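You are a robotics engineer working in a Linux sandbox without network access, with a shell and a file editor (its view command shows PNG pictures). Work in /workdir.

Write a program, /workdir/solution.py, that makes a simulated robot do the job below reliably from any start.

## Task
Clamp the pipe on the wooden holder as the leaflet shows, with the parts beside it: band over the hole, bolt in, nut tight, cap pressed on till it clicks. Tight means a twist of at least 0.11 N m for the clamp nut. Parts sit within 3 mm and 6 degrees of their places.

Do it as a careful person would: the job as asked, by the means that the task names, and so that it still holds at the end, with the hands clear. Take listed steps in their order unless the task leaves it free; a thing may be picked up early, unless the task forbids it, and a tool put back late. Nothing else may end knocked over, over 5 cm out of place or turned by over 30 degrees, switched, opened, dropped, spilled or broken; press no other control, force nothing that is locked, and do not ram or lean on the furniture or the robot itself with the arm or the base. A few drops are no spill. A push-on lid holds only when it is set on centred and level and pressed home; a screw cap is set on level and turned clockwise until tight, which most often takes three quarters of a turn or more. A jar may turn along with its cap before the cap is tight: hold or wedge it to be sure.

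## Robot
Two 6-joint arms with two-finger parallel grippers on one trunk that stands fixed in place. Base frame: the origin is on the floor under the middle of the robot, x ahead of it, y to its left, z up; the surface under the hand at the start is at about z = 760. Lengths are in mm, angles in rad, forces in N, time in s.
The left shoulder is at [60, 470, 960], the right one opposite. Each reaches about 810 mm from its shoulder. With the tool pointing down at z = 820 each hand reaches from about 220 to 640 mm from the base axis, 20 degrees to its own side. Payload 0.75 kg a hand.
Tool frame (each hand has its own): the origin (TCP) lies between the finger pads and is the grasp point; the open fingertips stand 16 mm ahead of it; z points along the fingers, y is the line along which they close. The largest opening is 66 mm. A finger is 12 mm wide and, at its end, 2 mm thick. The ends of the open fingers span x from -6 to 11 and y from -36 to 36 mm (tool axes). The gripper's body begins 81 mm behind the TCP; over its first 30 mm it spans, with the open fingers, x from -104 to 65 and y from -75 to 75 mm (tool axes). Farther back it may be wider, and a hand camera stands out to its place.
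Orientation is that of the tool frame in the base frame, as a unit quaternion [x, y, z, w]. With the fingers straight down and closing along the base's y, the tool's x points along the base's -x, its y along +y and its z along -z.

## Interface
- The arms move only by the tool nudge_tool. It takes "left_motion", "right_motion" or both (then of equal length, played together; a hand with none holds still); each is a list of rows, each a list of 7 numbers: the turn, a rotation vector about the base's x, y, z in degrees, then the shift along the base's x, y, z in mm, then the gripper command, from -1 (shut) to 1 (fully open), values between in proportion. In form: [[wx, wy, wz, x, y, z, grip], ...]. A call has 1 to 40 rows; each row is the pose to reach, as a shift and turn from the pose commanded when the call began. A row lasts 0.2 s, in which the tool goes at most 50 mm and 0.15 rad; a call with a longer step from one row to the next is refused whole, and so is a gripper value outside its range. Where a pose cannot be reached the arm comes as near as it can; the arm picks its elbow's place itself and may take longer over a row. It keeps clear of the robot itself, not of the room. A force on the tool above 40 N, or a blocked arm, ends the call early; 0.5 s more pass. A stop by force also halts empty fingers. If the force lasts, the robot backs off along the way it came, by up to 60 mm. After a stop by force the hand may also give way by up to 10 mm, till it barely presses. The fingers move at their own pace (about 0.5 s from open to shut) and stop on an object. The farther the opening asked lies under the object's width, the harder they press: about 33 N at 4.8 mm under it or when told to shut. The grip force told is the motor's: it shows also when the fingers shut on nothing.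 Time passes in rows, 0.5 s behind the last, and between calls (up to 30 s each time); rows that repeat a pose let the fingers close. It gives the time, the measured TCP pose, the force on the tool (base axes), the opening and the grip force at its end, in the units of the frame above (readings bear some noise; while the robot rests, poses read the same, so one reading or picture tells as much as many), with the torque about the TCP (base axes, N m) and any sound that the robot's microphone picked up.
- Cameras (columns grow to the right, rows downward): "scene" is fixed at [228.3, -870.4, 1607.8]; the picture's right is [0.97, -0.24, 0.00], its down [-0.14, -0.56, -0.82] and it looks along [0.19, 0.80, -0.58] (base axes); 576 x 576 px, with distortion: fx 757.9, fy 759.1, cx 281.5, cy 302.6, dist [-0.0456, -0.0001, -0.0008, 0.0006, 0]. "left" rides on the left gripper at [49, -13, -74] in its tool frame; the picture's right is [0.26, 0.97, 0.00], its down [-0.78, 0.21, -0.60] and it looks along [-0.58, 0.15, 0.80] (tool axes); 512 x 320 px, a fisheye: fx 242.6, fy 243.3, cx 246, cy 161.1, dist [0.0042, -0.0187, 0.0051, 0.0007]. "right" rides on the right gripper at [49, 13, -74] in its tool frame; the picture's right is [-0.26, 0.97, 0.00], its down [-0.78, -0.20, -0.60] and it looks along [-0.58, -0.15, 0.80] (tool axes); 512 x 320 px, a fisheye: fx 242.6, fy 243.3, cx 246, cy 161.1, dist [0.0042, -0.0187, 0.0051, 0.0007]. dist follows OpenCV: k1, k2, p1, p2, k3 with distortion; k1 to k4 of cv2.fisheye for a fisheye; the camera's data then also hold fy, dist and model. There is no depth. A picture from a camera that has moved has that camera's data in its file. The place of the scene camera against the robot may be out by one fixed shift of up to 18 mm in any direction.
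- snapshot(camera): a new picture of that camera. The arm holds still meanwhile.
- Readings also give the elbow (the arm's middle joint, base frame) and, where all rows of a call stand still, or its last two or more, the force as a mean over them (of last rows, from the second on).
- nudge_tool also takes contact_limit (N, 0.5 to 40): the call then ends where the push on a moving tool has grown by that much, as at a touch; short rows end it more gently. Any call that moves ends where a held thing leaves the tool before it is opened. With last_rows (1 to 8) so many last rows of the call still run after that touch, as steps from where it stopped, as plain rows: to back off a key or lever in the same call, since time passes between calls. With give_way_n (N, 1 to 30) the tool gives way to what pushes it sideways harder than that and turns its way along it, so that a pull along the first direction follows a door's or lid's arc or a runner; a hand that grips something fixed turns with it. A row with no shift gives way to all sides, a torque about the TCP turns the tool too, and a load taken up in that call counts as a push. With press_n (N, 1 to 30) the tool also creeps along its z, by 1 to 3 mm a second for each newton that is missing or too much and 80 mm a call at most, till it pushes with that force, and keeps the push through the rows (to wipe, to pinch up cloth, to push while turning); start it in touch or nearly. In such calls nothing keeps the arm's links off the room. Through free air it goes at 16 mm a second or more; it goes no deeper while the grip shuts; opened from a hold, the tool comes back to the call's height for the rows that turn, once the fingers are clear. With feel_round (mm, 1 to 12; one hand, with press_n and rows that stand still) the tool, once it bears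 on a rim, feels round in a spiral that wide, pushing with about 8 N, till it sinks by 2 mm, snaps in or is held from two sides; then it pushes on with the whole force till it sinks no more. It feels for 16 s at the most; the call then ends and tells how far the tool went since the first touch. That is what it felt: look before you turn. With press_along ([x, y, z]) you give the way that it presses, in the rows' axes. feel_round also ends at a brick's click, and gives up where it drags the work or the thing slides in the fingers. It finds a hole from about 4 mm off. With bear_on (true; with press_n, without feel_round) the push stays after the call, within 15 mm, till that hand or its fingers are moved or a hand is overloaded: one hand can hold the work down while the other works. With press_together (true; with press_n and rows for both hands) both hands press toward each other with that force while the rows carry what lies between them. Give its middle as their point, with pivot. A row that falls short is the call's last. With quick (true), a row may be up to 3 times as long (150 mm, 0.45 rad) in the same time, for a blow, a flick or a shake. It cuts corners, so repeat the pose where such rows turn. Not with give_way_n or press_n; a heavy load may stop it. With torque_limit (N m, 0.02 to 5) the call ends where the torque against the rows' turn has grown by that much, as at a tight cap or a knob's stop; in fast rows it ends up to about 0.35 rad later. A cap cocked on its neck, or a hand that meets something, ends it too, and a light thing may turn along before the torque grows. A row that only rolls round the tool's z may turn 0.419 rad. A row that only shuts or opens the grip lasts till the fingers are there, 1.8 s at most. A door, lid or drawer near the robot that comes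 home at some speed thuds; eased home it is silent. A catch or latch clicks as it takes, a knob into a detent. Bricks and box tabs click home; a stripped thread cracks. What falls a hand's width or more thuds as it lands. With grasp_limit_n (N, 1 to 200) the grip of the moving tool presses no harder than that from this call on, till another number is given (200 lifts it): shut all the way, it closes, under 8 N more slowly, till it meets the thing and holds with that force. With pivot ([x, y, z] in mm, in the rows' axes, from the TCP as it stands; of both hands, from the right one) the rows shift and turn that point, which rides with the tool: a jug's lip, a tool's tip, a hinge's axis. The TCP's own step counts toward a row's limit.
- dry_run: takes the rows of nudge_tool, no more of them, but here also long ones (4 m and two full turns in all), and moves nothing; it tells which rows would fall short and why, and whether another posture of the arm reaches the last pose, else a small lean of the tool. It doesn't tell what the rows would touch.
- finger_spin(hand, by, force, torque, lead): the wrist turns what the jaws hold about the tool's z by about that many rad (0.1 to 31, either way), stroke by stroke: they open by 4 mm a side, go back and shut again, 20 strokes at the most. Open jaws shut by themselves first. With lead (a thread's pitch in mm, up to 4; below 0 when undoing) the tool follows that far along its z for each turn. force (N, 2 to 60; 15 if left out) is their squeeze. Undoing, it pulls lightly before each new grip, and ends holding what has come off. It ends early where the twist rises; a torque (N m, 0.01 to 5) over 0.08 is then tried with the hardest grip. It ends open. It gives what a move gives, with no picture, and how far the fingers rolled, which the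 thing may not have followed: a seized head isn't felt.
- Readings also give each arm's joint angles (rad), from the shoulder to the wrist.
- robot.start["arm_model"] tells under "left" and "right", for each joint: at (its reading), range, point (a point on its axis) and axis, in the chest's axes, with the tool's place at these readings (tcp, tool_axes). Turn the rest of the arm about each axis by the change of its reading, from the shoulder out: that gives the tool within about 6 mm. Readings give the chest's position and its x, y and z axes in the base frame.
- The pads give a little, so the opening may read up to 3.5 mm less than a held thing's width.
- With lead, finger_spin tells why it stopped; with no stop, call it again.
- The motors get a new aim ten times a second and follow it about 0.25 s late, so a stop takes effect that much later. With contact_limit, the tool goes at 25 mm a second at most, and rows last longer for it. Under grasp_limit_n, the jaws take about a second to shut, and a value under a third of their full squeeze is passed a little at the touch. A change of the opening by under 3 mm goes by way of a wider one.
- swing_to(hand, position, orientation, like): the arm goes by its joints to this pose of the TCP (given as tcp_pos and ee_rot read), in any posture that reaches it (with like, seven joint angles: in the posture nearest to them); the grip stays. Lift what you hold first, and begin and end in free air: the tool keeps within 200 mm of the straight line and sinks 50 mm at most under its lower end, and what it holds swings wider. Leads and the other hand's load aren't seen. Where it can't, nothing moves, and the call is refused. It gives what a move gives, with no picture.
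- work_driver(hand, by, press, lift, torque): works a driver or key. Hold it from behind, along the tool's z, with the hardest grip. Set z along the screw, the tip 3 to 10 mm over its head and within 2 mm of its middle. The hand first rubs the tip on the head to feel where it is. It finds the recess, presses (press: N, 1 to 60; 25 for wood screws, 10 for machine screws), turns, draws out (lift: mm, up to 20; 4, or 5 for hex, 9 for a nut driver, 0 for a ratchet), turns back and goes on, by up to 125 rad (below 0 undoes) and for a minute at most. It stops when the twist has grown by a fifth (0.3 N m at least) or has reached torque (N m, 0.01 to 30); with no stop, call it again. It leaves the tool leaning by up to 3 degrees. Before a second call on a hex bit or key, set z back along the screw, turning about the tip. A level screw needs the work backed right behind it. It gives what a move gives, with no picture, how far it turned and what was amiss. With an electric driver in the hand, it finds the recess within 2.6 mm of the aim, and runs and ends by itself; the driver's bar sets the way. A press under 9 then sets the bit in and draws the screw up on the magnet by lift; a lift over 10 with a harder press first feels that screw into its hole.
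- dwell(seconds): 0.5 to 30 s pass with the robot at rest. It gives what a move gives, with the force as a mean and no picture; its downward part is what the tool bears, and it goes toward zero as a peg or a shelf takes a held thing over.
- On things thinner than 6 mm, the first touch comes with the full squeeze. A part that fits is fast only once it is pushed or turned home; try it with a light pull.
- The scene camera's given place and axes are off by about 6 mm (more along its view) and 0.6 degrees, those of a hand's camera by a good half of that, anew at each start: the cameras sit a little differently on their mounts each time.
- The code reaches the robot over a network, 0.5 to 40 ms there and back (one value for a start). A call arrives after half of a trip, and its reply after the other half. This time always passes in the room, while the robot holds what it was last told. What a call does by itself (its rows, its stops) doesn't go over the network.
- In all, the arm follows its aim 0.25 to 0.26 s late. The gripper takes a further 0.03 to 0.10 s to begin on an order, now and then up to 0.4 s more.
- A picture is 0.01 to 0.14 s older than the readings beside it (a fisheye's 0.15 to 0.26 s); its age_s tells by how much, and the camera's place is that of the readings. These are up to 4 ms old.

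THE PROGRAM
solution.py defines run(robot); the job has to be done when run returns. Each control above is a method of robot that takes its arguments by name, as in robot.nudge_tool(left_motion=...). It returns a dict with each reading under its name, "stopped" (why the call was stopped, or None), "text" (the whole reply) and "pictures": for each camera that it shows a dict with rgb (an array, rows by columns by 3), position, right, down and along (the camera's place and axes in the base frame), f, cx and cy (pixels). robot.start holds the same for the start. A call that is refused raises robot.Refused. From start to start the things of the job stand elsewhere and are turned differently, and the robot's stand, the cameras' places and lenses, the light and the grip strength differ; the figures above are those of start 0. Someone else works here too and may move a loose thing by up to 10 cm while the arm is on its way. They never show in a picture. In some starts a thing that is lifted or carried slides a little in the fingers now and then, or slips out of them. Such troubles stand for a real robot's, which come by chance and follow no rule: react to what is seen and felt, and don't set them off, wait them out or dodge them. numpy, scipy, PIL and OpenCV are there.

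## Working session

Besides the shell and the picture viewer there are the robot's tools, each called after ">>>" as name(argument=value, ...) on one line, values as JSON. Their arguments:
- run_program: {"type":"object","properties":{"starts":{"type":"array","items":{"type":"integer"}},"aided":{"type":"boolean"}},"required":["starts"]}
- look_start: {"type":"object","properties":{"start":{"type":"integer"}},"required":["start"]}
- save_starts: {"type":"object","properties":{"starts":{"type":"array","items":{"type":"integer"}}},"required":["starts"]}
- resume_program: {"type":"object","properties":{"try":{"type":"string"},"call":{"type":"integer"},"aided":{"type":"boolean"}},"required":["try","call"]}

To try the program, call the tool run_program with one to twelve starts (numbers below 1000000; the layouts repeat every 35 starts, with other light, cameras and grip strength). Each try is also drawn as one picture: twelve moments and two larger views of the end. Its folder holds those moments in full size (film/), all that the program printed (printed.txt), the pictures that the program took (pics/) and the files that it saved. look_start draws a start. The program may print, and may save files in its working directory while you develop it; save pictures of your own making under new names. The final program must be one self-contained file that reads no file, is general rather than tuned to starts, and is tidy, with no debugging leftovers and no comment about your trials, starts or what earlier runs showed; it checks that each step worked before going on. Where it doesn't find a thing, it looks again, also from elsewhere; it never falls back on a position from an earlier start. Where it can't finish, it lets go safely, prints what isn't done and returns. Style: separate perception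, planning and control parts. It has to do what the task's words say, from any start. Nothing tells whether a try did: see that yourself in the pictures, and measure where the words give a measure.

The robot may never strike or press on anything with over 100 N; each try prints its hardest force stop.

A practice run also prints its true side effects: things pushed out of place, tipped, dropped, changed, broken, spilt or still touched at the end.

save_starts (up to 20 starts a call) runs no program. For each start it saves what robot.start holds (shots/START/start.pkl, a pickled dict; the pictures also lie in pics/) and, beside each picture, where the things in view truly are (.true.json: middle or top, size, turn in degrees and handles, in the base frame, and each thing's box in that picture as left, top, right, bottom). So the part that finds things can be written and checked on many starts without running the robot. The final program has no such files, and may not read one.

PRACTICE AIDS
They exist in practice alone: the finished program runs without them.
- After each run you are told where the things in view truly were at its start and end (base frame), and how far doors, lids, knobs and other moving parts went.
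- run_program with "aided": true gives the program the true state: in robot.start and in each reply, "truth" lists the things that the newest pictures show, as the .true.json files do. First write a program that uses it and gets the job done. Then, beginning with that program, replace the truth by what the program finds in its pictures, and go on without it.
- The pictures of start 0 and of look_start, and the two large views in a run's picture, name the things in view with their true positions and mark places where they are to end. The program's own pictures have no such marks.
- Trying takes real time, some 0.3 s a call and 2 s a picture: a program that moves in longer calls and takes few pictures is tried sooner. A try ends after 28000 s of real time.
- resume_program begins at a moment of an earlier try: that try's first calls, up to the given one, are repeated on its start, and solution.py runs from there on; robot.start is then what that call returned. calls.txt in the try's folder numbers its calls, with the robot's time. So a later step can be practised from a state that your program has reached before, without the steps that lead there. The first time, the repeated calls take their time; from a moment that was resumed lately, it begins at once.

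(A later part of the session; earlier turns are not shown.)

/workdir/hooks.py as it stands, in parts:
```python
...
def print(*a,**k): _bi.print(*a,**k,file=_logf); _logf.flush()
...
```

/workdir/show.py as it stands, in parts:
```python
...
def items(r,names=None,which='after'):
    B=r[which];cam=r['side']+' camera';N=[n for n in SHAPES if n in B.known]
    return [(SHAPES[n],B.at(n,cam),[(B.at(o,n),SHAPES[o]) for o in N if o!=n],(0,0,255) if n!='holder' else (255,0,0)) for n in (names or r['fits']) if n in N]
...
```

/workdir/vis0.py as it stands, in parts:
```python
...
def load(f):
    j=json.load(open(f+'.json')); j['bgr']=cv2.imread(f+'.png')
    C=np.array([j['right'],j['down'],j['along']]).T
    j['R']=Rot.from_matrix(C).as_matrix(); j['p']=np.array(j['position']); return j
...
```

```bash
cd /workdir && cat src/c_models.py src/h_plan.py
```

```text
# ======================================================================================
# Perception: the shapes of the fingers and of the things of the job
# ======================================================================================

TIP_Z = 16.3   # the fingertips' end, in the tool frame


def finger_edges(gap):
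    """The outline of both fingers as the hand's camera sees it, in the tool frame."""
    strokes = []
    for s in (-1, 1):
        def at(x, out, z):
            return x, s * (gap / 2 + out), z
        strokes += [Stroke([at(7.2, 0, TIP_Z), at(-0.2, 0, TIP_Z)], s * -Z, DARK, 1.0),
                    Stroke([at(-1.16, 0, TIP_Z), at(-24.5, 6.3, -50)], s * X, DARK, 2.5),
                    Stroke([at(8.16, 2.75, TIP_Z), at(15.65, 17.84, -20)], s * -X, DARK, 2.0)]
    return strokes


def finger_pieces(gap):
    """The corners of the convex pieces of both fingers, in the tool frame."""
    blade = [(8.2, 0, TIP_Z), (8.2, 2.8, TIP_Z), (-1.2, 0, TIP_Z), (-1.2, 2.8, TIP_Z),
             (-28, 7.2, -60), (20, 6, -40), (19.8, 26.2, -40), (-10, 30, -60)]
    knuckle = [(12 + 13 * np.cos(a), out, -52 + 13 * np.sin(a))
               for a in np.arange(8) * np.pi / 4 for out in (6, 36)]
    root = [(x, out, z) for x, z in ((-27, -58), (18, -58), (18, -80), (-27, -80))
            for out in (7, 45)]
    return [np.add(corners, (0, gap / 2, 0)) * (1, side, 1)
            for side in (-1, 1) for corners in (blade, knuckle, root)]


def hand_solids(gap):
    """A hand as it stands in the other camera's way."""
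    body = [((-32, 66), (-34, 34), (-115, -66)), ((-32, 32), (-75, 75), (-115, -78)),
            ((-104, 38), (-38, 38), (-235, -81))]
    return [Hull(corners) for corners in finger_pieces(gap)] + [box(*b, weight=0) for b in body]


def mask_fingers(picture, mount, gap):
    """Marks the pixels that the fingers cover as unusable."""
    covered = np.zeros_like(picture.usable)
    for corners in finger_pieces(gap):
        points = np.vstack([(s * corners[:, None] + (1 - s) * corners).reshape(-1, 3)
                            for s in (0.25, 0.5)])
        pixels = picture.project(apply(inverse(mount), points))
        cv2.fillConvexPoly(covered, cv2.convexHull(np.round(pixels).astype(np.int32)), 1)
    disc = cv2.getStructuringElement(cv2.MORPH_ELLIPSE, (7, 7))
    picture.usable[cv2.dilate(covered, disc) > 0] = 0


# The holder's frame lies on the table under the hole: y runs along the pipe toward its fixed
# end, x away from the robot. The band's frame is the same, but lies on the pipe's axis.
TABLE_Z = 760.0
PIPE_Z, PIPE_END, BLOCK_Z, BOARD_Z = 50.0, -79.2, 37.0, 17.5
ALONG_Y = spin(X, -np.pi / 2)
ON_PIPE = pose((0, 0, PIPE_Z))


def circle(x, y, z, radius, n=8):
    a = np.linspace(0, 2 * np.pi, n + 1)
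    return np.c_[x + radius * np.cos(a), y + radius * np.sin(a), z + 0 * a]


def mark_on_pipe(radius, n):
    points = circle(0, 0, 0, radius, n)
    points[:, 2] = PIPE_Z + np.sqrt(13.75 ** 2 - points[:, 0] ** 2)
    return points


HOLDER = [
    Cylinder(13.6, PIPE_END, 70, ON_PIPE @ ALONG_Y, PALE, rims=(True, False)),
    Cylinder(13.6, 88, 120, ON_PIPE @ ALONG_Y, PALE, rims=(False, False)),
    Cylinder(13.6, 70, 150, ON_PIPE @ ALONG_Y, weight=0),
    box((-59.9, -20.8), (-28.1, 28.1), (BOARD_Z, BLOCK_Z), kind=PALE, step=3),
    box((-62.1, 35.4), (-110.3, 150), (0, BOARD_Z), step=7, weight=0.7),
    box((-28, 28), (70.2, 86.8), (BOARD_Z, 36.4), weight=0.7),
    box((-28, 28), (120.2, 136.8), (BOARD_Z, 36.4), weight=0.7),
    Stroke(mark_on_pipe(6.65, 16), Z, PLAIN, 3),
    Stroke(mark_on_pipe(1.75, 8), Z, DARK, 2),
    *(Stroke(circle(x, y, 18.2, 3.4), Z, PALE, 3) for x in (-53.2, 26.9) for y in (-101.4, 142)),
]


LUG_TIP, LUG_HALF, LUG_TOP, SLOT_END = -47.3, 14.6, 7.0, -27.8
BAND_Z, DROOP = 49.3, -5.4   # how the loose band hangs: its height, and its lugs' fall in degrees


def forked_lug(z0, z1, weight):
    style = dict(kind=PALE, step=2.5, weight=weight)
    prong = [(LUG_TIP, -LUG_HALF), (SLOT_END, -LUG_HALF), (SLOT_END, -5.2), (-43.2, -5.2),
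             (LUG_TIP, -7.0)]
    return [Prism(prong, z0, z1, skip=(1,), **style),
            Prism([(x, -y) for x, y in prong[::-1]], z0, z1, skip=(2,), **style),
            box((SLOT_END, -14.5), (-LUG_HALF, LUG_HALF), (z0, z1), skip=(1, 3), **style),
            box((SLOT_END, -27), (-5.2, 5.2), (z0, z1), skip=(0, 1, 2), **style)]


BAND = [Cylinder(15.4, -38, 38, ALONG_Y, PALE, 3), *forked_lug(4.9, LUG_TOP, 1.0),
        *forked_lug(-LUG_TOP, -4.9, 0.7)]


def hexagon(across):
    a = np.arange(6) * np.pi / 3
    return across / np.sqrt(3) * np.c_[np.cos(a), np.sin(a)]


# The small parts stand on the origins of their frames.
CAP_R, CAP_H, NUT_H, BOLT_H = 16.5, 27.0, 8.3, 30.0
CAP_SIDE = 24.7   # the height of the cap's wall, under its chamfer
CAP = [Cylinder(CAP_R, 0, CAP_SIDE, None, PALE, 3), Stroke(circle(0, 0, 0, 13.5, 24), Z, DARK, 3)]
NUT = [Prism(hexagon(14.3), 0, NUT_H, None, PALE, 2), *(Stroke(circle(0, 0, z, 4.8, 16), Z, DARK) for z in (0, NUT_H))]
BOLT = [Cylinder(10, 2.5, 5, None, PALE, 2.5, sides=False),
        box((-4.8, 4.8), (-4.8, 4.8), (5, 10), weight=0),
        Cylinder(4.7, 10, BOLT_H - 1, None, PALE, 2, rims=(False, False)),
        Stroke(circle(0, 0, BOLT_H, 3.8, 16), Z, PALE, 1.5)]
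SOCKET = [Cylinder(9.5, 0, 63, None, PLAIN, 4, 0.6, rims=(True, False)),
          Stroke(circle(0, 0, 64, 9.3, 20), Z, PALE, 2.5)]

PAGE = pose((-72, 0, 2)) @ spin(Y, 30 * DEG) @ pose(rot=np.array([-Y, Z, -X]).T)
LEAFLET = [Stroke(apply(PAGE, [(x, y, 0) for x, y in corners]), PAGE[:3, 2], kind, 12, weight)
           for corners, kind, weight in (
               ([(-151, 0), (151, 0), (151, 212), (-151, 212), (-151, 0)], PALE, 1.0),
               ([(-140, 88), (140, 88)], PLAIN, 0.5))]
LEAFLET.append(Hull([(x, y, z) for x, z in ((-70, 0), (76, 0), (35, 184)) for y in (-150, 150)]))

BOLT_X, BOLT_Z = SLOT_END - 6, BLOCK_Z + 1   # where the bolt stands when it is home in the slots
NUT_SEAT = PIPE_Z + LUG_TOP
THREAD_START = BOLT_Z + BOLT_H - 1.2         # the nut's height when it has just caught the thread
CAP_DEPTH = 18.6                             # how far the cap goes over the pipe
MOUTHS = {'band': pose(38 * Y), 'cap': spin(X, -np.pi / 2)}   # each with its y out of the part


def on_pipe(name, depth, rise=0.0, nose=0.0):
    """A part with its mouth so far over the pipe's end, raised, and tipped down."""
    return pose((0, PIPE_END + depth, PIPE_Z + rise)) @ spin(X, -nose * DEG) @ inverse(MOUTHS[name])


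def depth_on_pipe(name, place):
    return (place @ MOUTHS[name])[1, 3] - PIPE_END


def is_on_pipe(name, place, depth):
    """Whether a part is in line with the pipe, and so far over its end."""
    mouth = place @ MOUTHS[name]
    return depth_on_pipe(name, place) > depth and np.hypot(mouth[0, 3], mouth[2, 3] - PIPE_Z) < 6 \
        and mouth[1, 1] > np.cos(16 * DEG)


SHAPES = {'holder': HOLDER, 'leaflet': LEAFLET, 'band': BAND, 'bolt': BOLT, 'nut': NUT, 'cap': CAP,
          'socket': SOCKET}
LOOSE = ('band', 'cap', 'socket', 'bolt', 'nut')

# The ways in which each part rests on the table, the usual one first, each with the number of
# directions that it takes to try them all.
RESTS = {
    'band': [(pose((0, 0, 15.3)) @ spin(Y, -11 * DEG), 12)],
    'bolt': [(np.eye(4), 1), (pose((-12, 0, 10.6)) @ spin(Y, 101.4 * DEG), 12)],
    'nut': [(np.eye(4), 1), (pose((0, NUT_H / 2, 7.15)) @ spin(X, np.pi / 2), 12)],
    'cap': [(np.eye(4), 1), (pose((-CAP_H / 2, 0, CAP_R)) @ spin(Y, np.pi / 2), 12),
            (pose(CAP_H * Z) @ spin(Y, np.pi), 1)],
    'socket': [(np.eye(4), 1)],
}


def resting_poses(name, x, y, z=TABLE_Z, ways=slice(None)):
    return [pose((x, y, z)) @ spin(Z, 2 * np.pi * k / count) @ rest
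            for rest, count in RESTS[name][ways] for k in range(count)]


def sliding(at, shift, degrees):
    """The covariance of a thing that rests on a level surface, in its own axes."""
    return carried(pose(rot=at[:3, :3].T), spread((shift, shift, 0.2), np.array([0.25, 0.25, degrees])))

# ======================================================================================
# Planning: what is in the way, routes, and places to look from
# ======================================================================================

def balls(radius, *spans):
    """Balls (x, y, z, radius) on a grid; each span is a value or (first, last, count)."""
    grid = np.meshgrid(*(np.linspace(*s) if np.ndim(s) else s for s in spans))
    return np.c_[np.reshape(grid, (3, -1)).T, np.full(grid[0].size, radius)]


BULK = {
    'holder': np.vstack([balls(14, 0, (-66, 150, 16), PIPE_Z),
                         balls(9, (-52, -29, 3), (-20, 20, 4), BLOCK_Z - 9),
                         balls(9, (-54, 27, 6), (-102, 142, 16), 9),
                         balls(11, (-20, 20, 3), (78, 128, 2), 28)]),
    'leaflet': np.vstack([balls(22, x, (-134, 134, 10), z) for x, z in (
        (-52, 8), (-37, 33), (-23, 58), (-8, 83), (6, 108), (21, 134), (38, 168), (-10, 8), (25, 8),
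        (58, 8), (50, 60), (45, 115))]),
    'band': np.vstack([balls(16, 0, (-26, 26, 5), 0), balls(8, (-41, -20, 3), (-8, 8, 3), 0)]),
    'bolt': np.vstack([balls(10, 0, 0, 1), balls(5.5, 0, 0, (12, 25, 3))]),
    'nut': balls(8.3, 0, 0, 1.5),
    'cap': balls(17.5, 0, 0, (4, 12, 2)),
    'socket': balls(10.5, 0, 0, (5, 56, 6)),
}
HAND_BULK = np.vstack([balls(32, 0, (-30, 30, 2), -10), balls(58, (-60, 25, 3), 0, -105),
                       balls(52, 0, (-40, 40, 2), -85), balls(58, 0, 0, -160)])


def hand_boxes(side, gap):
    """The hand as boxes in the tool frame: their middles and half sizes."""
    g, c = gap / 2, -13 if side == 'left' else 13
    spans = [((-32, 32), (-75, 75), (-115, -78)), ((-104, -30), (-32, 32), (-140, -81)),
             ((30, 66), (c - 19, c + 19), (-115, -66)), ((-38, 38), (-38, 38), (-235, -110))]
    for x, (inner, outer), z in (
            ((-4, 10), (0, 6), (7, TIP_Z)), ((-7.5, 12), (0, 11), (-3, 7)), ((-14, 16), (0, 18), (-20, -3)),
            ((-21, 21), (2, 26), (-38, -20)), ((-26, 21), (4, 16), (-54, -38)),
            ((-11, 25), (16, 37), (-54, -38)), ((-28, 26), (5, 44), (-80, -54))):
        spans += [(x, (g + inner, g + outer), z), (x, (-g - outer, -g - inner), z)]
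    spans = np.array(spans, float)
    return spans.mean(2), (spans[..., 1] - spans[..., 0]) / 2


def easy_bearing(side, target):
    """The direction, in degrees, in which an arm looks at a point with least strain."""
    return 0.7 * np.arctan2(*(target - SHOULDERS[side])[1::-1]) / DEG


class Planner:
    """Answers where an arm can go, from the belief."""

    def __init__(self, belief, arms):
        self.belief, self.arms = belief, arms
        self.booked = {side: [] for side in SIDES}   # postures that an arm is about to take

    def obstacles(self, side, ignore=()):
        belief, other = self.belief, other_side(side)
        found = [np.c_[apply(belief.at(name), bulk[:, :3]), bulk[:, 3]]
                 for name, bulk in BULK.items()
                 if name in belief.known and name not in ignore and belief.parents[name] != side]
        for q in [] if 'arm' in ignore else [belief.joints[other], *self.booked[other]]:
            tool, places, _ = chain(other, q)
            limbs = np.vstack([along_line(a, b, 50)[0] for a, b in zip(places[1:3], places[2:4])])
            found += [np.c_[apply(tool, HAND_BULK[:, :3]), HAND_BULK[:, 3]],
                      np.c_[limbs, np.full(len(limbs), 65)]]
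        return np.vstack(found)

    def height(self, side, tools, gap):
        """How far the hand is over the table; the fingertips are allowed close to it."""
        middles, halves = hand_boxes(side, gap)
        up = tools[..., 2, :3]
        heights = tools[..., 2, 3:] + up @ middles.T - np.abs(up) @ halves.T - TABLE_Z
        return np.where(middles[:, 2] < -20, heights, 3.5 * heights + 9).min(-1)

    def room(self, side, tools, gap=None, ignore=()):
        """The least distance of the hand from the table and all things, for each pose."""
        tools, gap = np.reshape(tools, (-1, 4, 4)), self.arms[side].gap if gap is None else gap
        middles, halves = hand_boxes(side, gap)
        least = self.height(side, tools, gap)
        things = self.obstacles(side, ignore)
        for i, tool in enumerate(tools):
            local = (things[:, :3] - tool[:3, 3]) @ tool[:3, :3]
            near = np.abs(local + (20, 0, 105)).max(1) < 190 + things[:, 3]
            if near.any():
                outside = np.maximum(np.abs(local[near, None] - middles) - halves, 0)
                least[i] = min(least[i], (np.sqrt((outside ** 2).sum(2)).min(1) - things[near, 3]).min())
        return least

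    def load_room(self, side, tools):
        """The same for what the hand holds."""
        name = self.arms[side].holding
        if not name:
            return np.full(len(tools), np.inf)
        bulk, things = BULK[name], self.obstacles(side)
        local = apply(self.belief.at(name, side), bulk[:, :3])
        least = []
        for tool in tools:
            points = apply(tool, local)
            apart = np.linalg.norm(points[:, None] - things[:, :3], axis=2) - things[:, 3]
            least.append((np.minimum(apart.min(1), points[:, 2] - TABLE_Z) - bulk[:, 3]).min())
        return np.array(least)

    def _sweep(self, side, a, b):
        way = np.linalg.norm(forward(side, a)[:3, 3] - forward(side, b)[:3, 3])
        pace = 16 if self.arms[side].holding else 28
        n = int(max(way / pace, np.abs(b - a).sum() / 0.14, np.linalg.norm(b[:3] - a[:3]) / 0.06)) + 1
        return list(np.linspace(a, b, n + 1)[1:])

    def _low_ways(self, side, start, end):
        """Stops on ways that keep a load close over the table, so that it cannot fall far."""
        belief, name = self.belief, self.arms[side].holding
        local = apply(belief.at(name, side), BULK[name][:, :3])
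        first, last = (belief.tool_at(side, q)[:3, 3] for q in (start, end))
        across = unit(np.cross(last - first, Z))
        across *= np.copysign(1, across[0])
        heights, ways = np.arange(42, 140, 12), []
        for beside, late in itertools.product((0, 45, -45, 90, -90), (3, 0.7)):   # when the hand turns
            tools = []
            for s in (0.22, 0.5, 0.78):
                tool = pose(first + s * (last - first) + beside * across,
                            belief.tool_at(side, start + s ** late * (end - start))[:3, :3])
                bottom = (apply(tool, local)[:, 2] - BULK[name][:, 3]).min() - TABLE_Z
                tools += [pose((height - bottom) * Z) @ tool for height in heights]
            room = np.minimum(self.room(side, tools), self.load_room(side, tools)).reshape(3, -1)
            for margin in (19, 32, 50):
                lowest = (room > np.minimum(margin, room.max(1, keepdims=True) - 1)).argmax(1)
                ways.append((heights[lowest].mean() + max(0.12 * beside, -0.3 * beside) - 4 * late,
                             [tools[k * len(heights) + i] for k, i in enumerate(lowest)]))
        return [stops for _, stops in sorted(ways, key=lambda way: way[0])]

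    def _spare(self, side, ends, path, margin, height):
        """By how much a path keeps its margin to all things and its height; less will do near its ends."""
        tools = np.array(ends + [self.belief.tool_at(side, q) for q in path])
        room = np.minimum(self.room(side, tools), self.load_room(side, tools))
        wanted = np.min([np.full(len(tools), margin)] + [
            room[i] - 2 + 0.2 * np.linalg.norm(tools[:, :3, 3] - tools[i, :3, 3], axis=1) for i in (0, 1)], 0)
        tips = (tools @ (0, 0, TIP_Z, 1))[:, :3]
        floor = np.min([np.full(len(tools), TABLE_Z + height)] + [
            tips[i, 2] - 12 + 0.6 * np.linalg.norm(tips[:, :2] - tips[i, :2], axis=1) for i in (0, 1)], 0)
        return min((room - wanted).min(), 0.3 * (tips[:, 2] - floor).min())

    def route(self, side, goal):
        """Joint readings that lead to a pose, over or round the things where the direct way is tight."""
        belief, start = self.belief, self.belief.joints[side]
        end, ends = belief.joints_for(side, goal), [belief.at(side), goal]
        ways = [([], 22, 85)] + [
            ([pose((-back, 0, max(35, height - t[2, 3]))) @ t for t in ends], 22, 85)
            for height, back in ((0, 0), (880, 0), (930, 0), (930, 60), (990, 60), (990, 140))]
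        if self.arms[side].holding:
            ways[:0] = [(stops, 17, 30) for stops in self._low_ways(side, start, end)]
        best = (-np.inf, None)
        for stops, margin, height in ways:
            stops = [start, *(np.clip(belief.joints_for(side, t), JOINT_LOW, JOINT_HIGH) for t in stops), end]
            path = sum((self._sweep(side, a, b) for a, b in zip(stops, stops[1:])), [])
            spare = self._spare(side, ends, path, margin, height)
            if spare >= 0:
                return path
            best = max(best, (spare, path), key=lambda option: option[0])
        return best[1]

    def view(self, side, target, distance, bearing, dip, stiffness=1.0, over=30.0):
        """A pose from which the camera sees a point, as near the wanted way as can be."""
        belief, rng = self.belief, np.random.default_rng(1)
        off = rng.standard_normal((500, 4)) * rng.uniform(0.1, 1, (500, 1)) * (45, 20, 18, 0.6)
        off[:, 3] = np.abs(off[:, 3])
        dips = np.clip(dip + off[:, 1], 10, 88)
        rot = Rotation.from_euler('ZYX', np.c_[bearing + off[:, 0], dips, off[:, 2]], True).as_matrix()
        cameras = np.tile(np.eye(4), (len(off), 1, 1))
        cameras[:, :3, :3] = rot @ np.array([Y, Z, X]).T
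        cameras[:, :3, 3] = target - rot[..., 0] * distance * (1 + off[:, 3:])
        tools = cameras @ belief.at(side, side + ' camera')
        cost = ((off / (40 / stiffness, 20 / stiffness, 25, 0.25)) ** 2).sum(1)
        q = belief.joints_for(side, tools)
        cost[(joint_room(q) < 0.02) | (np.abs(q[:, 3]) > 1.7) | (tools[:, 2, 3] < TABLE_Z + over)] = np.inf
        other = other_side(side)
        in_way = hand_solids(self.arms[other].gap)
        for i in np.argsort(cost)[:np.isfinite(cost).sum()]:
            spot, eye = apply(belief.at(None, other), [target, cameras[i, :3, 3]])
            if self.room(side, tools[i])[0] > 25 \
                    and not any(solid.hides(spot[None], eye, 0)[0] for solid in in_way):
                return tools[i]
        return None
```

```bash
cd /workdir && cat src/i_grasp.py src/m_handling.py
```

```text
# ======================================================================================
# Planning: how each part is held, and which arm does the work
# ======================================================================================

DETOUR = 3.0       # what setting a part down on the way is held to cost
BOLT_GRIP = 24.3   # the fingertips end this far up the bolt, so that they pass over the upper lug
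BOLT_PAD = np.array([2.5, 0, TIP_Z])
NUT_PAD = np.array([2.8, 0, TIP_Z - 2.2])   # the middle of the pads' ends; off it, a twisted nut creeps out


class Grasp:
    """The tool's pose in a part's frame, given by the point of the pads that meets a spot."""

    def __init__(self, spot, rot, pad, width, cost, works=True):
        self.at, self.cost, self.works = pose(spot - rot @ pad, rot), cost, works
        self.width, self.opening = width, width + 14


def band_grasps():
    for end, lean, roll, flip in itertools.product((-1, 1), (0, 12, 24, 34), (-11, -3, 6), (-1, 1)):
        rot = turn(-Y * roll * DEG) @ turn(-X * end * lean * DEG) @ turn(Z * flip * np.pi / 2) @ DOWN
        yield Grasp(Y * end * 23, rot, (1.5, 0, 10.5), 31.5,
                    ((lean - 20) / 25) ** 2 + ((roll + 8) / 16) ** 2 + 0.5 * (flip != end))
    for lean in (20, 32, 42):
        yield Grasp(X * -23, turn(-Y * lean * DEG) @ DOWN, (2, 0, 11), 29.2, 6, works=False)


def bolt_grasps():
    for yaw, lean in itertools.product((0, 22, 45, 68), (0, 7, 14, 21)):
        rot = turn(Z * yaw * DEG) @ turn(-Y * lean * DEG) @ DOWN
        yield Grasp(Z * BOLT_GRIP, rot, BOLT_PAD, 8.7, (lean / 9) ** 2 + 0.3 * (yaw > 0))
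    for yaw, lean in itertools.product((0, -17, 17), (50, 60, 80, 101, 120, -80, -101, -120)):
        rot = turn(Z * yaw * DEG) @ turn(-Y * lean * DEG) @ DOWN
        yield Grasp(Z * 18, rot, (2.5, 0, TIP_Z - (2 if yaw else 3)), 8.7, 8 if yaw else 5, works=False)


def nut_grasps():
    for lean in (0, 4, 8, 12, 22, 32):
        yield Grasp(Z * 5, turn(-Y * lean * DEG) @ DOWN, (2.5, 0, TIP_Z - 3.2), 14.0,
                    (lean / 5) ** 2 if lean < 20 else 4, works=lean < 20)
    for askew, lean in itertools.product((-20, 20), (0, 12)):
        yield Grasp(Z * 5, turn(Z * askew * DEG) @ turn(-Y * lean * DEG) @ DOWN,
                    (2.5, 0, TIP_Z - 3.2), 15.0, 5, works=False)
    for lean in (48, 53):   # across its corners, to lay down a nut that stands on its side
        yield Grasp(Z * 5, turn(Z * np.pi / 2) @ turn(-Y * lean * DEG) @ DOWN, (4.5, 0, TIP_Z - 2.2), 15.2, 12,
                    works=False)


def cap_grasps():
    for lean in (-140, -105, -90, -70, -50, -40, -30, -22, 0, 22, 30, 38, 50, 70, 90, 105):
        yield Grasp(Z * (17 if abs(lean) < 60 else 15), turn(Y * lean * DEG) @ DOWN, (1.5, 0, 8), 33.0,
                    min(((abs(lean) - 25) / 20) ** 2, 2.5), works=abs(lean) < 120)


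def turns(count):
    return np.array([spin(Z, 2 * np.pi * k / count) for k in range(count)])


GRASPS = {'band': list(band_grasps()), 'bolt': list(bolt_grasps()), 'nut': list(nut_grasps()),
          'cap': list(cap_grasps())}
ALIKE = {'band': turns(1), 'bolt': turns(4), 'cap': turns(24),
         'nut': np.vstack([turns(6), pose(NUT_H * Z) @ spin(X, np.pi) @ turns(6)])}
ALIKE_AT_WORK = dict(ALIKE, nut=turns(24))
NOSES = {'band': 13, 'cap': 19}   # by how many degrees a mouth is tipped down to be hooked over the pipe
WORK = {   # where each part goes on the holder, from the start of its way to its place
    'band': [on_pipe('band', -12, 2, NOSES['band']), pose((0, -60, PIPE_Z)), ON_PIPE],
    'bolt': [pose(p) for p in ((-64, -40, 45), (-45, -40, 41), (-40, 28, 42), (BOLT_X, 0, BOLT_Z))],
    'nut': [pose((BOLT_X, 0, z)) for z in (BOLT_Z + BOLT_H + 8, NUT_SEAT)],
    'cap': [on_pipe('cap', -12, 2, NOSES['cap']), on_pipe('cap', CAP_DEPTH)],
}


class Chooser:
    """Chooses arms, grasps, and places on the table where a part can be taken anew."""

    def __init__(self, belief, planner):
        self.belief, self.planner = belief, planner
        self.bare = None   # tells how far places are from anything but bare table
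        self.tried = {side: [] for side in SIDES}   # the holds that each hand has tried since it last got a part

    def strain(self, side, tools):
        """How awkward poses are for an arm: stretched, twisted, close to the chest, or out of reach."""
        q = solve(side, tools)
        waist, shoulder, elbow, twist, wrist, roll = np.moveaxis(q, -1, 0)
        x, y, z, _ = np.moveaxis(tools @ (0, 0, -HAND, 1), -1, 0)
        cramped = np.interp(z, (890, 980), (160, 235)) - np.hypot(x, 0.8 * y)
        cost = (twist / 1.2) ** 2 + ((roll - 0.5 * waist) / 2.2) ** 2 + sum(
            np.maximum(0, over) ** 2
            for over in ((shoulder - 0.95) / 0.1, (1.0 - elbow) / 0.3, (0.6 - wrist) / 0.15, cramped / 7))
        beyond = np.maximum(0, -joint_room(q))
        return np.where(beyond > 0.08, np.inf, cost + 150 * beyond + self.stubbornness(side, tools))

    def stubbornness(self, side, tools):
        """What it costs to try once more a hold that has missed again and again."""
        misses = sum(np.linalg.norm((tools - tool) @ (0, 0, -60, 1), axis=-1) < 25 for tool in self.tried[side])
        return 4 * np.maximum(0, misses - 1)

    def best_turn(self, side, name, grasp, places, alike, ignore):
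        """The (cost, turn) of the part that suits the arm best at all of these places."""
        tools = np.asarray(places)[None] @ alike[:, None] @ grasp.at
        costs = self.strain(side, tools).max(1)
        costs[self.planner.height(side, tools, grasp.opening).min(1) < 1.5] = np.inf
        best = (np.inf, None)
        for i in np.argsort(costs):
            if costs[i] >= best[0]:
                break
            room = self.planner.room(side, tools[i], grasp.opening, (name, 'arm', *ignore)).min()
            if room > -2.5:
                crowding = (max(0, 14 - room) / 7) ** 2 + 3 * max(0, 2 - room)
                best = min(best, (costs[i] + crowding, alike[i]), key=lambda b: b[0])
        return best

    def at_work(self, side, name, grasp):
        if not grasp.works:
            return np.inf, None
        ignore = ('band', 'bolt', 'holder') if name in ('bolt', 'nut') else ()
        return self.best_turn(side, name, grasp, self.belief.at('holder') @ WORK[name],
                              ALIKE_AT_WORK[name], ignore)

    def at_rest(self, side, name, grasp, at):
        return self.best_turn(side, name, grasp, [at, pose(30 * Z) @ at], ALIKE[name], ())

    def free_spots(self, name):
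        """Places on bare table with room all round, and what their crowding costs."""
        holder = self.belief.at('holder')[:3, 3]
        spots = holder + [(x, y, 0) for x in range(-180, 121, 30) for y in range(-360, 151, 30)]
        things = self.planner.obstacles('left', (name, 'arm'))
        things = things[things[:, 2] < TABLE_Z + 70]
        size = np.linalg.norm(BULK[name][:, :2], axis=1).max() + 8
        room = (np.linalg.norm(spots[:, None, :2] - things[:, :2], axis=2) - things[:, 3]).min(1) - size
        bare = self.bare(spots[:, :2])
        crowding = (np.maximum(0, np.array([60 - room, 55 - bare]) / 25) ** 2).sum(0) + 8 * (room < 20)
        free = (room > 20 - 0.4 * size) & (bare > size)
        return spots[free, :2], crowding[free]

    def rough_costs(self, side, name, grasp, spots):
        """The strain of a hold for each resting pose on each spot, whatever may be near."""
        tools = np.array(resting_poses(name, 0, 0))[:, None] @ ALIKE[name] @ grasp.at
        costs = np.full((len(tools), len(spots)), np.inf)
        for way, alike in np.argwhere(self.planner.height(side, tools, grasp.opening) > 1.5):
            placed = np.tile(tools[way, alike], (len(spots), 1, 1))
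            placed[:, :2, 3] += spots
            costs[way] = np.minimum(costs[way], self.strain(side, placed))
        return costs.T.ravel()

    def as_held(self, side, name, width):
        at = self.belief.at(side, name)
        return Grasp(at[:3, 3], at[:3, :3], np.zeros(3), width, 0)

    def turn_at_work(self, side, name, grasp):
        """How a held part is best turned at its place; None if it sits badly in the fingers."""
        held = self.as_held(side, name, grasp.width)
        if name == 'bolt' and not -2 < apply(held.at, BOLT_PAD)[2] - BOLT_GRIP < 2.5:
            return None
        turn_of_part = self.at_work(side, name, held)[1]
        off = twist_of(inverse(grasp.at) @ held.at)
        if turn_of_part is None and np.linalg.norm(off[:3]) < 5 and np.linalg.norm(off[3:]) < 10 * DEG:
            return self.at_work(side, name, grasp)[1]
        return turn_of_part

    def turn_as_mounted(self, name):
        """How a part that is on the holder already is turned against its place."""
        rot = WORK[name][-1][:3, :3].T @ self.belief.at(name, 'holder')[:3, :3]
        return max(ALIKE_AT_WORK[name], key=lambda alike: np.sum(alike[:3, :3] * rot))

    def free_place(self, side, name, width):
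        """A pose on bare table at which a hand can set down the part that it holds, or None."""
        grasp, (spots, crowding) = self.as_held(side, name, width), self.free_spots(name)
        poses = [at for spot in spots for at in resting_poses(name, *spot)]
        if not poses:
            return None
        unusual = [4 * (way > 0) for way, (_, count) in enumerate(RESTS[name]) for _ in range(count)]
        costs = self.rough_costs(side, name, grasp, spots) + np.add.outer(crowding, unusual).ravel()
        for i in np.argsort(costs)[:40]:
            cost, alike = self.at_rest(side, name, grasp, poses[i])
            if np.isfinite(cost):
                return poses[i] @ alike
        return None

    def plan(self, name, direct=False):
        """(side, grasp, turn, stop); stop is a pose to set the part down at first, or None."""
        holds = [(side, name, grasp) for side in SIDES for grasp in GRASPS[name]]
        takes = [self.at_rest(*hold, self.belief.at(name)) for hold in holds]
        own = np.array([hold[2].cost for hold in holds])
        first = np.array([cost for cost, _ in takes]) + 0.3 * own
        last = np.array([self.at_work(*hold)[0] for hold in holds]) + 0.7 * own
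        best, stop = (first + last).argmin(), None
        total = first[best] + last[best]
        if not direct and not total < first.min() + last.min() + DETOUR:
            total, best, stop = self.detour(holds, first, last, own)
        if np.isfinite(total):
            return holds[best][0], holds[best][2], takes[best][1], stop

    def detour(self, holds, first, last, own):
        """The cheapest chain of holds with up to two stops; its links are checked as needed."""
        name = holds[0][1]
        spots, crowding = self.free_spots(name)
        poses = [at for spot in spots for at in resting_poses(name, *spot)]
        if not poses:
            return (first + last).min(), (first + last).argmin(), None
        costs = np.array([self.rough_costs(*hold, spots) for hold in holds])
        extra, checked = DETOUR + np.repeat(crowding, len(poses) // len(spots)), {}
        unsure = np.full(costs.shape, 0.02)   # unchecked links get dearer, so that the search comes to an end
        for _ in range(300):
            to_go, chains = last, [[] for _ in holds]
            for _ in range(2):
                taking = costs + (to_go + 0.3 * own)[:, None]
                taker = taking.argmin(0)
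                laying = 0.6 * costs + taking.min(0) + extra
                chains = [[(hold, at), (taker[at], at)] + chains[taker[at]]
                          if laying[hold, at] < to_go[hold] else chains[hold]
                          for hold, at in enumerate(laying.argmin(1))]
                to_go = np.minimum(to_go, laying.min(1))
            best = (first + to_go).argmin()
            unchecked = [link for link in chains[best] if link not in checked]
            if not unchecked:
                links = chains[best][:1]
                return first[best] + to_go[best], best, next((poses[k[1]] @ checked[k] for k in links), None)
            for link in unchecked:
                costs[link], checked[link] = self.at_rest(*holds[link[0]], poses[link[1]])
                unsure[link] = 0
            costs += unsure
        return (first + last).min(), (first + last).argmin(), None

# ======================================================================================
# Control: moving, taking and setting down
# ======================================================================================

SURE = {'band': 0.3, 'bolt': 0.37, 'nut': 0.36, 'cap': 0.34}   # the support that leaves no doubt of a part
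CLEAR, FAINT = 0.8, 0.6   # the shares of it that a part has in fair light, and in shade or glare


class Hands:
    """Both arms with their cameras, and what they do with any part."""

    def __init__(self, robot):
        self.robot, self.belief = robot, Belief()
        self.arms = {side: Arm(robot, self.belief, side) for side in SIDES}
        for side in SIDES:
            self.arms[side].partner = self.arms[other_side(side)]
        self.eyes = Eyes(robot, self.belief, self.arms)
        self.planner = Planner(self.belief, self.arms)
        self.chooser = Chooser(self.belief, self.planner)

    def go(self, side, goal):
        if not self.arms[side].follow(self.planner.route(side, goal), rest=2):
            raise Trouble(f'the {side} arm was stopped on its way')

    def park(self, side):
        home = pose((290, 340 if side == 'left' else -330, 1040), DOWN)
        if np.linalg.norm(self.arms[side].miss(home)[:3]) > 40:
            self.go(side, home)

    def make_way(self, side, tools):
        """Books these poses for an arm, and parks the other one if it is near them."""
        other = other_side(side)
        self.planner.booked = {side: list(self.belief.joints_for(side, tools)), other: []}
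        if self.planner.room(other, self.arms[other].tool, ignore=BULK)[0] < 30:
            self.park(other)

    def view(self, side, point, distance, **way):
        """Brings a camera to where it sees a point; tells whether there is such a place."""
        if self.arms[side].gap < OPEN_GAP - 8:
            self.arms[side].set_gap(OPEN_GAP, 1)
        goal = self.planner.view(side, point, distance, **way)
        if goal is not None:
            self.go(side, goal)
        return goal is not None

    def sure(self, name):
        """The support that leaves no doubt of a loose part; less of a lying bolt's shape is known."""
        return SURE[name] * (0.8 if name == 'bolt' and self.belief.at(name)[2, 2] < 0.5 else 1)

    def sight(self, side, name, share):
        """Takes aim at a part; tells whether it is still there."""
        picture = self.eyes.picture(side)
        if name not in self.belief.mounted:
            return self.eyes.see(picture, name, share * self.sure(name))
        return self.eyes.see(picture, 'holder') + self.eyes.see(picture, name)

    def pick(self, side, name, grasp, share):
        """Closes a hand on a part; tells whether the part was still there."""
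        arm, belief = self.arms[side], self.belief

        def goal(back=0.0):
            return pose(0.5 * back * Z) @ belief.at(name) @ grasp.at @ pose(-0.5 * back * Z)

        self.chooser.tried[side].append(goal())
        self.make_way(side, [goal(70), goal()])
        arm.set_gap(grasp.opening + 12, 1)
        self.go(side, goal(70))
        for back in (28, 10):
            if not self.sight(side, name, share):
                self.back_off(side)
                return False
            arm.line(goal(back), 12, rest=1)
        arm.set_gap(grasp.opening, 1)
        self.sight(side, name, share)
        arm.settle(goal(8), (1.5, 1.5, 4))
        arm.step(goal(1), (1, 1, 2), pace=3, rest=1)
        arm.settle(goal(), (1.4, 1.4, 1.0), tries=5)
        if abs(arm.set_gap(0, 3) + 0.5 - grasp.width) > 3:
            arm.set_gap(grasp.opening)
            self.back_off(side)
            return False
        self.chooser.tried[side].clear()
        arm.holding = name
        belief.hang(name, side)
        belief.loosen(name, spread(1.0, 2.0))
        return True

    def lift(self, side):
        arm = self.arms[side]
        arm.line(pose(35 * Z) @ arm.tool, 9, rest=2)
        self.check_hold(side)

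    def check_hold(self, side):
        self.eyes.see_held([self.eyes.picture(side)], self.arms[side].holding)

    def let_go(self, side, opening):
        arm = self.arms[side]
        arm.relax()
        self.belief.loosen(arm.unhand(), spread(0.8, 2.0))
        arm.set_gap(opening)

    def back_off(self, side, way=45.0):
        arm = self.arms[side]
        arm.line(pose(0.5 * way * Z) @ arm.tool @ pose(-0.5 * way * Z), 8, rest=1)

    def held_at(self, side, at):
        """The tool's pose that brings the held part to a pose."""
        return at @ self.belief.at(side, self.arms[side].holding)

    def put_down(self, side, at):
        arm, name = self.arms[side], self.arms[side].holding
        self.make_way(side, [self.held_at(side, at)])
        self.go(side, self.held_at(side, pose(25 * Z) @ at))
        self.check_hold(side)
        arm.line(self.held_at(side, pose(7 * Z) @ at), 6, rest=1)
        arm.settle(self.held_at(side, pose(6 * Z) @ at), 3)
        for _ in range(3):
            above = self.belief.at(name)[2, 3] - at[2, 3]
            if above < 0.3:
                break
            arm.line(pose(-(above + 2) * Z) @ arm.tool, 2, touching=True, rest=1)
        self.let_go(side, arm.gap + 14)
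        self.eyes.on_table(name, pose(np.r_[self.belief.at(name)[:2, 3], at[2, 3]], at[:3, :3]), 2, 3)
        self.back_off(side)

    def lay_aside(self, side):
        """Sets down what a hand holds wherever there is room."""
        name = self.arms[side].holding
        at = self.chooser.free_place(side, name, self.arms[side].gap)
        if at is None:
            raise Trouble(f'there is no place to set the {name} down')
        self.put_down(side, at)
```

```bash
cd /workdir && RAW=1 SC=1.5 COLS=2 ./py show.py runs/032_start163 185,188,192,197
```

```text
(no output)
```

View /workdir/tmp/a.png

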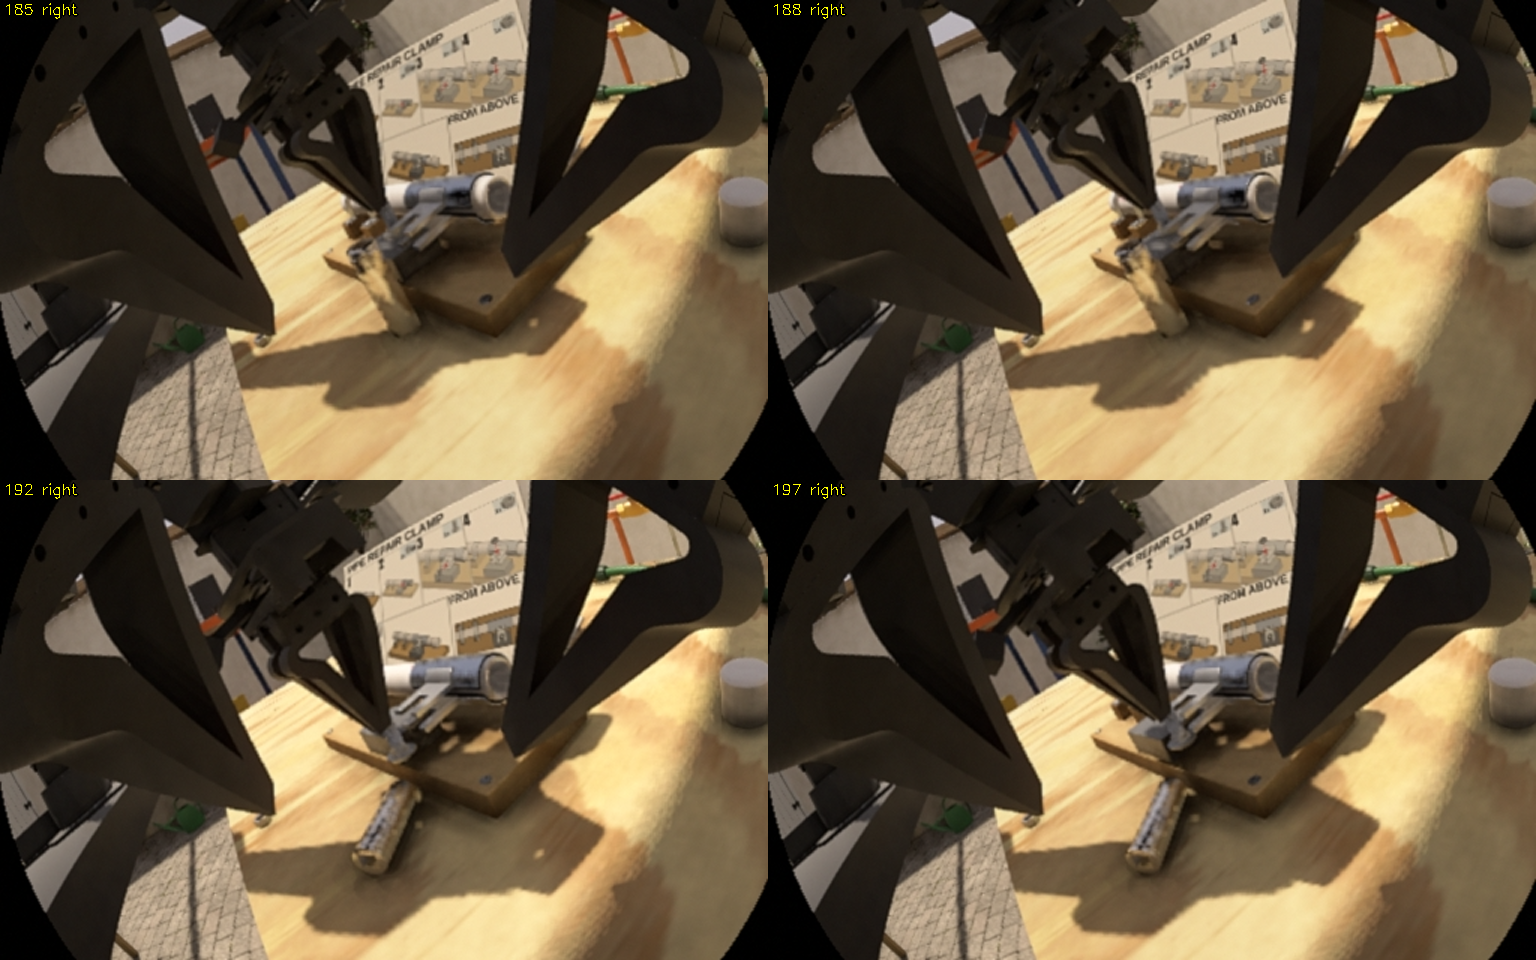

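```bash
cd /workdir && cat tl.sh; grep -n -i "socket" runs/032_start163/*.txt | head -30; ls runs/032_start163
```

```text
#!/bin/bash
# tl.sh run first last : log between call numbers, without plain successful looks
awk -v a=$2 -v b=$3 '{ if (match($0,/#[0-9]+/)) n=substr($0,RSTART+1,RLENGTH-1)+0; if (n>=a && n<=b) print }' /workdir/runs/$1/log.txt | cut -c1-${W:-150}
runs/032_start163/log.txt:14:  #31 find socket 0.59 ('(-81 -44 -0)', 'T', '(-81 -45 32)') n8
runs/032_start163/log.txt:137:  MOVED socket [436.0, 15.0, 792.0] -> [419.0, 1.0, 770.0] -50.0 90 at #190
calls.stream
calls.txt
film
film.png
log.txt
pics
pics.stream
printed.txt
solution.py
```

```bash
cd /workdir && ls shots | head -50 | tr '\n' ' '; ls -d runs/*start23 runs/*start93 runs/*start58 runs/*start128 2>/dev/null; ls shots/23 shots/23/pics; cat shots/23/pics/*scene.true.json | head -c 2500
```

```text
0 1 10 11 12 13 14 15 16 17 18 19 2 21 22 23 24 25 26 27 28 29 3 30 31 32 33 34 4 5 6 7 8 9 runs/025_start23
runs/028_start93
shots/23:
pics
start.pkl

shots/23/pics:
000_left.json
000_left.png
000_left.true.json
000_right.json
000_right.png
000_right.true.json
000_scene.json
000_scene.png
000_scene.true.json
{"time_s": 0.0, "things": [{"name": "steel band clamp", "centre": [456.0, -101.0, 773.0], "size": [76.0, 64.0, 32.0], "yaw": -87.0, "tilt": 11, "foot_top_z": [752.0, 795.0], "box": [305, 324, 351, 361]}, {"name": "short carriage bolt", "centre": [367.0, -28.0, 775.0], "size": [20.0, 20.0, 30.0], "yaw": -142.0, "tilt": 0, "foot_top_z": [760.0, 790.0], "box": [321, 372, 333, 390]}, {"name": "clamp nut", "centre": [352.0, 138.0, 764.0], "size": [14.0, 16.0, 8.0], "yaw": 145.0, "tilt": 0, "foot_top_z": [760.0, 768.0], "box": [235, 419, 246, 428]}, {"name": "white end cap", "centre": [573.0, -155.0, 773.0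], "size": [33.0, 33.0, 27.0], "yaw": -39.0, "tilt": 0, "foot_top_z": [760.0, 787.0], "box": [315, 298, 332, 319]}, {"name": "tall socket", "centre": [436.0, 15.0, 792.0], "size": [19.0, 19.0, 64.0], "yaw": -61.0, "tilt": 0, "foot_top_z": [760.0, 823.0], "box": [276, 340, 288, 378]}, {"name": "clamp leaflet", "centre": [653.0, 187.0, 854.0], "size": [300.0, 148.0, 187.0], "yaw": -73.0, "tilt": 0, "foot_top_z": [760.0, 947.0], "box": [38, 219, 227, 397]}]}
```

```bash
cd /workdir && cat > tmp/so1.py <<'E'
import json,glob,numpy as np
H={(467,-40):[6,33],(467,10):[5,7,15,19,31],(517,10):[2],(467,60):[8,13,28],(517,60):[12,17,21,23],(467,110):[18,32],(517,110):[0,1,3,9,10,16,24,26,29,30],(517,160):[22,27],(567,160):[25],(517,210):[11,14,34],(567,210):[4]}
hp={s:k for k,v in H.items() for s in v}
for s in sorted(hp):
    th={}
    for f in glob.glob(f'shots/{s}/pics/*.true.json'):
        for t in json.load(open(f))['things']: th[t['name']]=t
    def rel(n):
        t=th.get(n)
        return None if t is None else tuple((np.array(t['centre'][:2])-hp[s]).astype(int).tolist())
    print(s,hp[s],'socket',rel('tall socket'),'cap',rel('white end cap'),'bolt',rel('short carriage bolt'),'nut',rel('clamp nut'),'band',rel('steel band clamp'))
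E
./py tmp/so1.py; grep -n -i "socket\|side eff" runs/025_start23/log.txt runs/025_start23/printed.txt runs/028_start93/printed.txt | head
```

```text
0 (517, 110) socket (-111, 47) cap (-118, -169) bolt (-158, -80) nut (-82, -93) band (123, -201)
1 (517, 110) socket (-76, 81) cap (1, -332) bolt (-69, -131) nut (-92, -37) band (21, -161)
2 (517, 10) socket (-135, 26) cap (-148, -188) bolt (-82, -79) nut (-160, -38) band (0, -212)
3 (517, 110) socket (-144, 64) cap (-19, -248) bolt (-74, -172) nut (-80, 74) band (33, -158)
4 (567, 210) socket (-118, 105) cap (-52, -234) bolt (-131, -18) nut (-79, 53) band (25, -239)
5 (467, 10) socket (-82, -28) cap (-50, -281) bolt (-78, -94) nut (-168, -145) band (19, -155)
6 (467, -40) socket (-111, 26) cap (7, -199) bolt (-71, -166) nut (-74, 72) band (102, -164)
7 (467, 10) socket (-109, 134) cap (-78, -262) bolt (-117, -71) nut (-92, 64) band (106, -171)
8 (467, 60) socket (-168, 33) cap (16, -335) bolt (-93, -46) nut (-38, -128) band (103, -147)
9 (517, 110) socket (-72, 122) cap (-37, -333) bolt (-71, -125) nut (-86, 24) band (35, -156)
10 (517, 110) socket (-139, 20) cap (-32, -312) bolt (-159, -107) nut (-120, -194) band (38, -201)
11 (517, 210) socket (-73, 46) cap (-149, -311) bolt (-159, -60) nut (-88, -88) band (-46, -172)
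12 (517, 60) socket (-123, 5) cap (-13, -281) bolt (-154, -200) nut (-125, -63) band (-64, -187)
13 (467, 60) socket (-127, 49) cap (-87, -163) bolt (-16, -175) nut (-130, 4) band (71, -204)
14 (517, 210) socket (-76, 95) cap (-152, -230) bolt (-123, -121) nut (-127, -76) band (19, -170)
15 (467, 10) socket (-118, -96) cap (-130, -331) bolt (-158, -46) nut (-109, 8) band (-41, -194)
16 (517, 110) socket (-72, 147) cap (-107, -201) bolt (-157, -144) nut (-146, 82) band (17, -250)
17 (517, 60) socket (-123, -1) cap (-55, -164) bolt (-73, 25) nut (-117, 57) band (68, -187)
18 (467, 110) socket (-89, 16) cap (-143, -231) bolt (-118, -116) nut (-161, 3) band (32, -190)
19 (467, 10) socket (-136, -5) cap (-151, -80) bolt (-142, -139) nut (-51, -122) band (54, -144)
21 (517, 60) socket (-123, -45) cap (-140, -306) bolt (-83, -93) nut (-94, -149) band (17, -183)
22 (517, 160) socket (-124, 5) cap (-41, -127) bolt (-133, -189) nut (-88, -125) band (65, -223)
23 (517, 60) socket (-81, -45) cap (56, -215) bolt (-150, -88) nut (-165, 78) band (-61, -161)
24 (517, 110) socket (-113, 136) cap (-118, -231) bolt (-100, -173) nut (-117, -78) band (68, -187)
25 (567, 160) socket (-108, 60) cap (-137, -200) bolt (-134, -117) nut (-148, 47) band (50, -242)
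26 (517, 110) socket (-135, 14) cap (-110, -252) bolt (-180, -115) nut (-92, -56) band (86, -167)
27 (517, 160) socket (-94, -62) cap (-111, -121) bolt (-160, -42) nut (-172, -124) band (58, -181)
28 (467, 60) socket (-151, 62) cap (-127, -239) bolt (-51, -132) nut (-121, -80) band (77, -149)
29 (517, 110) socket (-94, -57) cap (-96, -217) bolt (-141, -154) nut (-95, 68) band (17, -215)
30 (517, 110) socket (-123, 140) cap (-77, -233) bolt (-110, 42) nut (-161, -60) band (51, -221)
31 (467, 10) socket (-117, 90) cap (-144, -311) bolt (-113, -257) nut (-117, 43) band (54, -172)
32 (467, 110) socket (-79, 31) cap (-47, -190) bolt (-102, -25) nut (-83, -73) band (65, -200)
33 (467, -40) socket (-123, -22) cap (-67, -216) bolt (-130, -102) nut (-156, 68) band (97, -107)
34 (517, 210) socket (-81, 153) cap (-112, -342) bolt (-111, -39) nut (-93, -144) band (-21, -151)
runs/025_start23/log.txt:18:  #30 find socket 0.58 ('(-83 -43 1)', 'T', '(-81 -45 32)') n8
```

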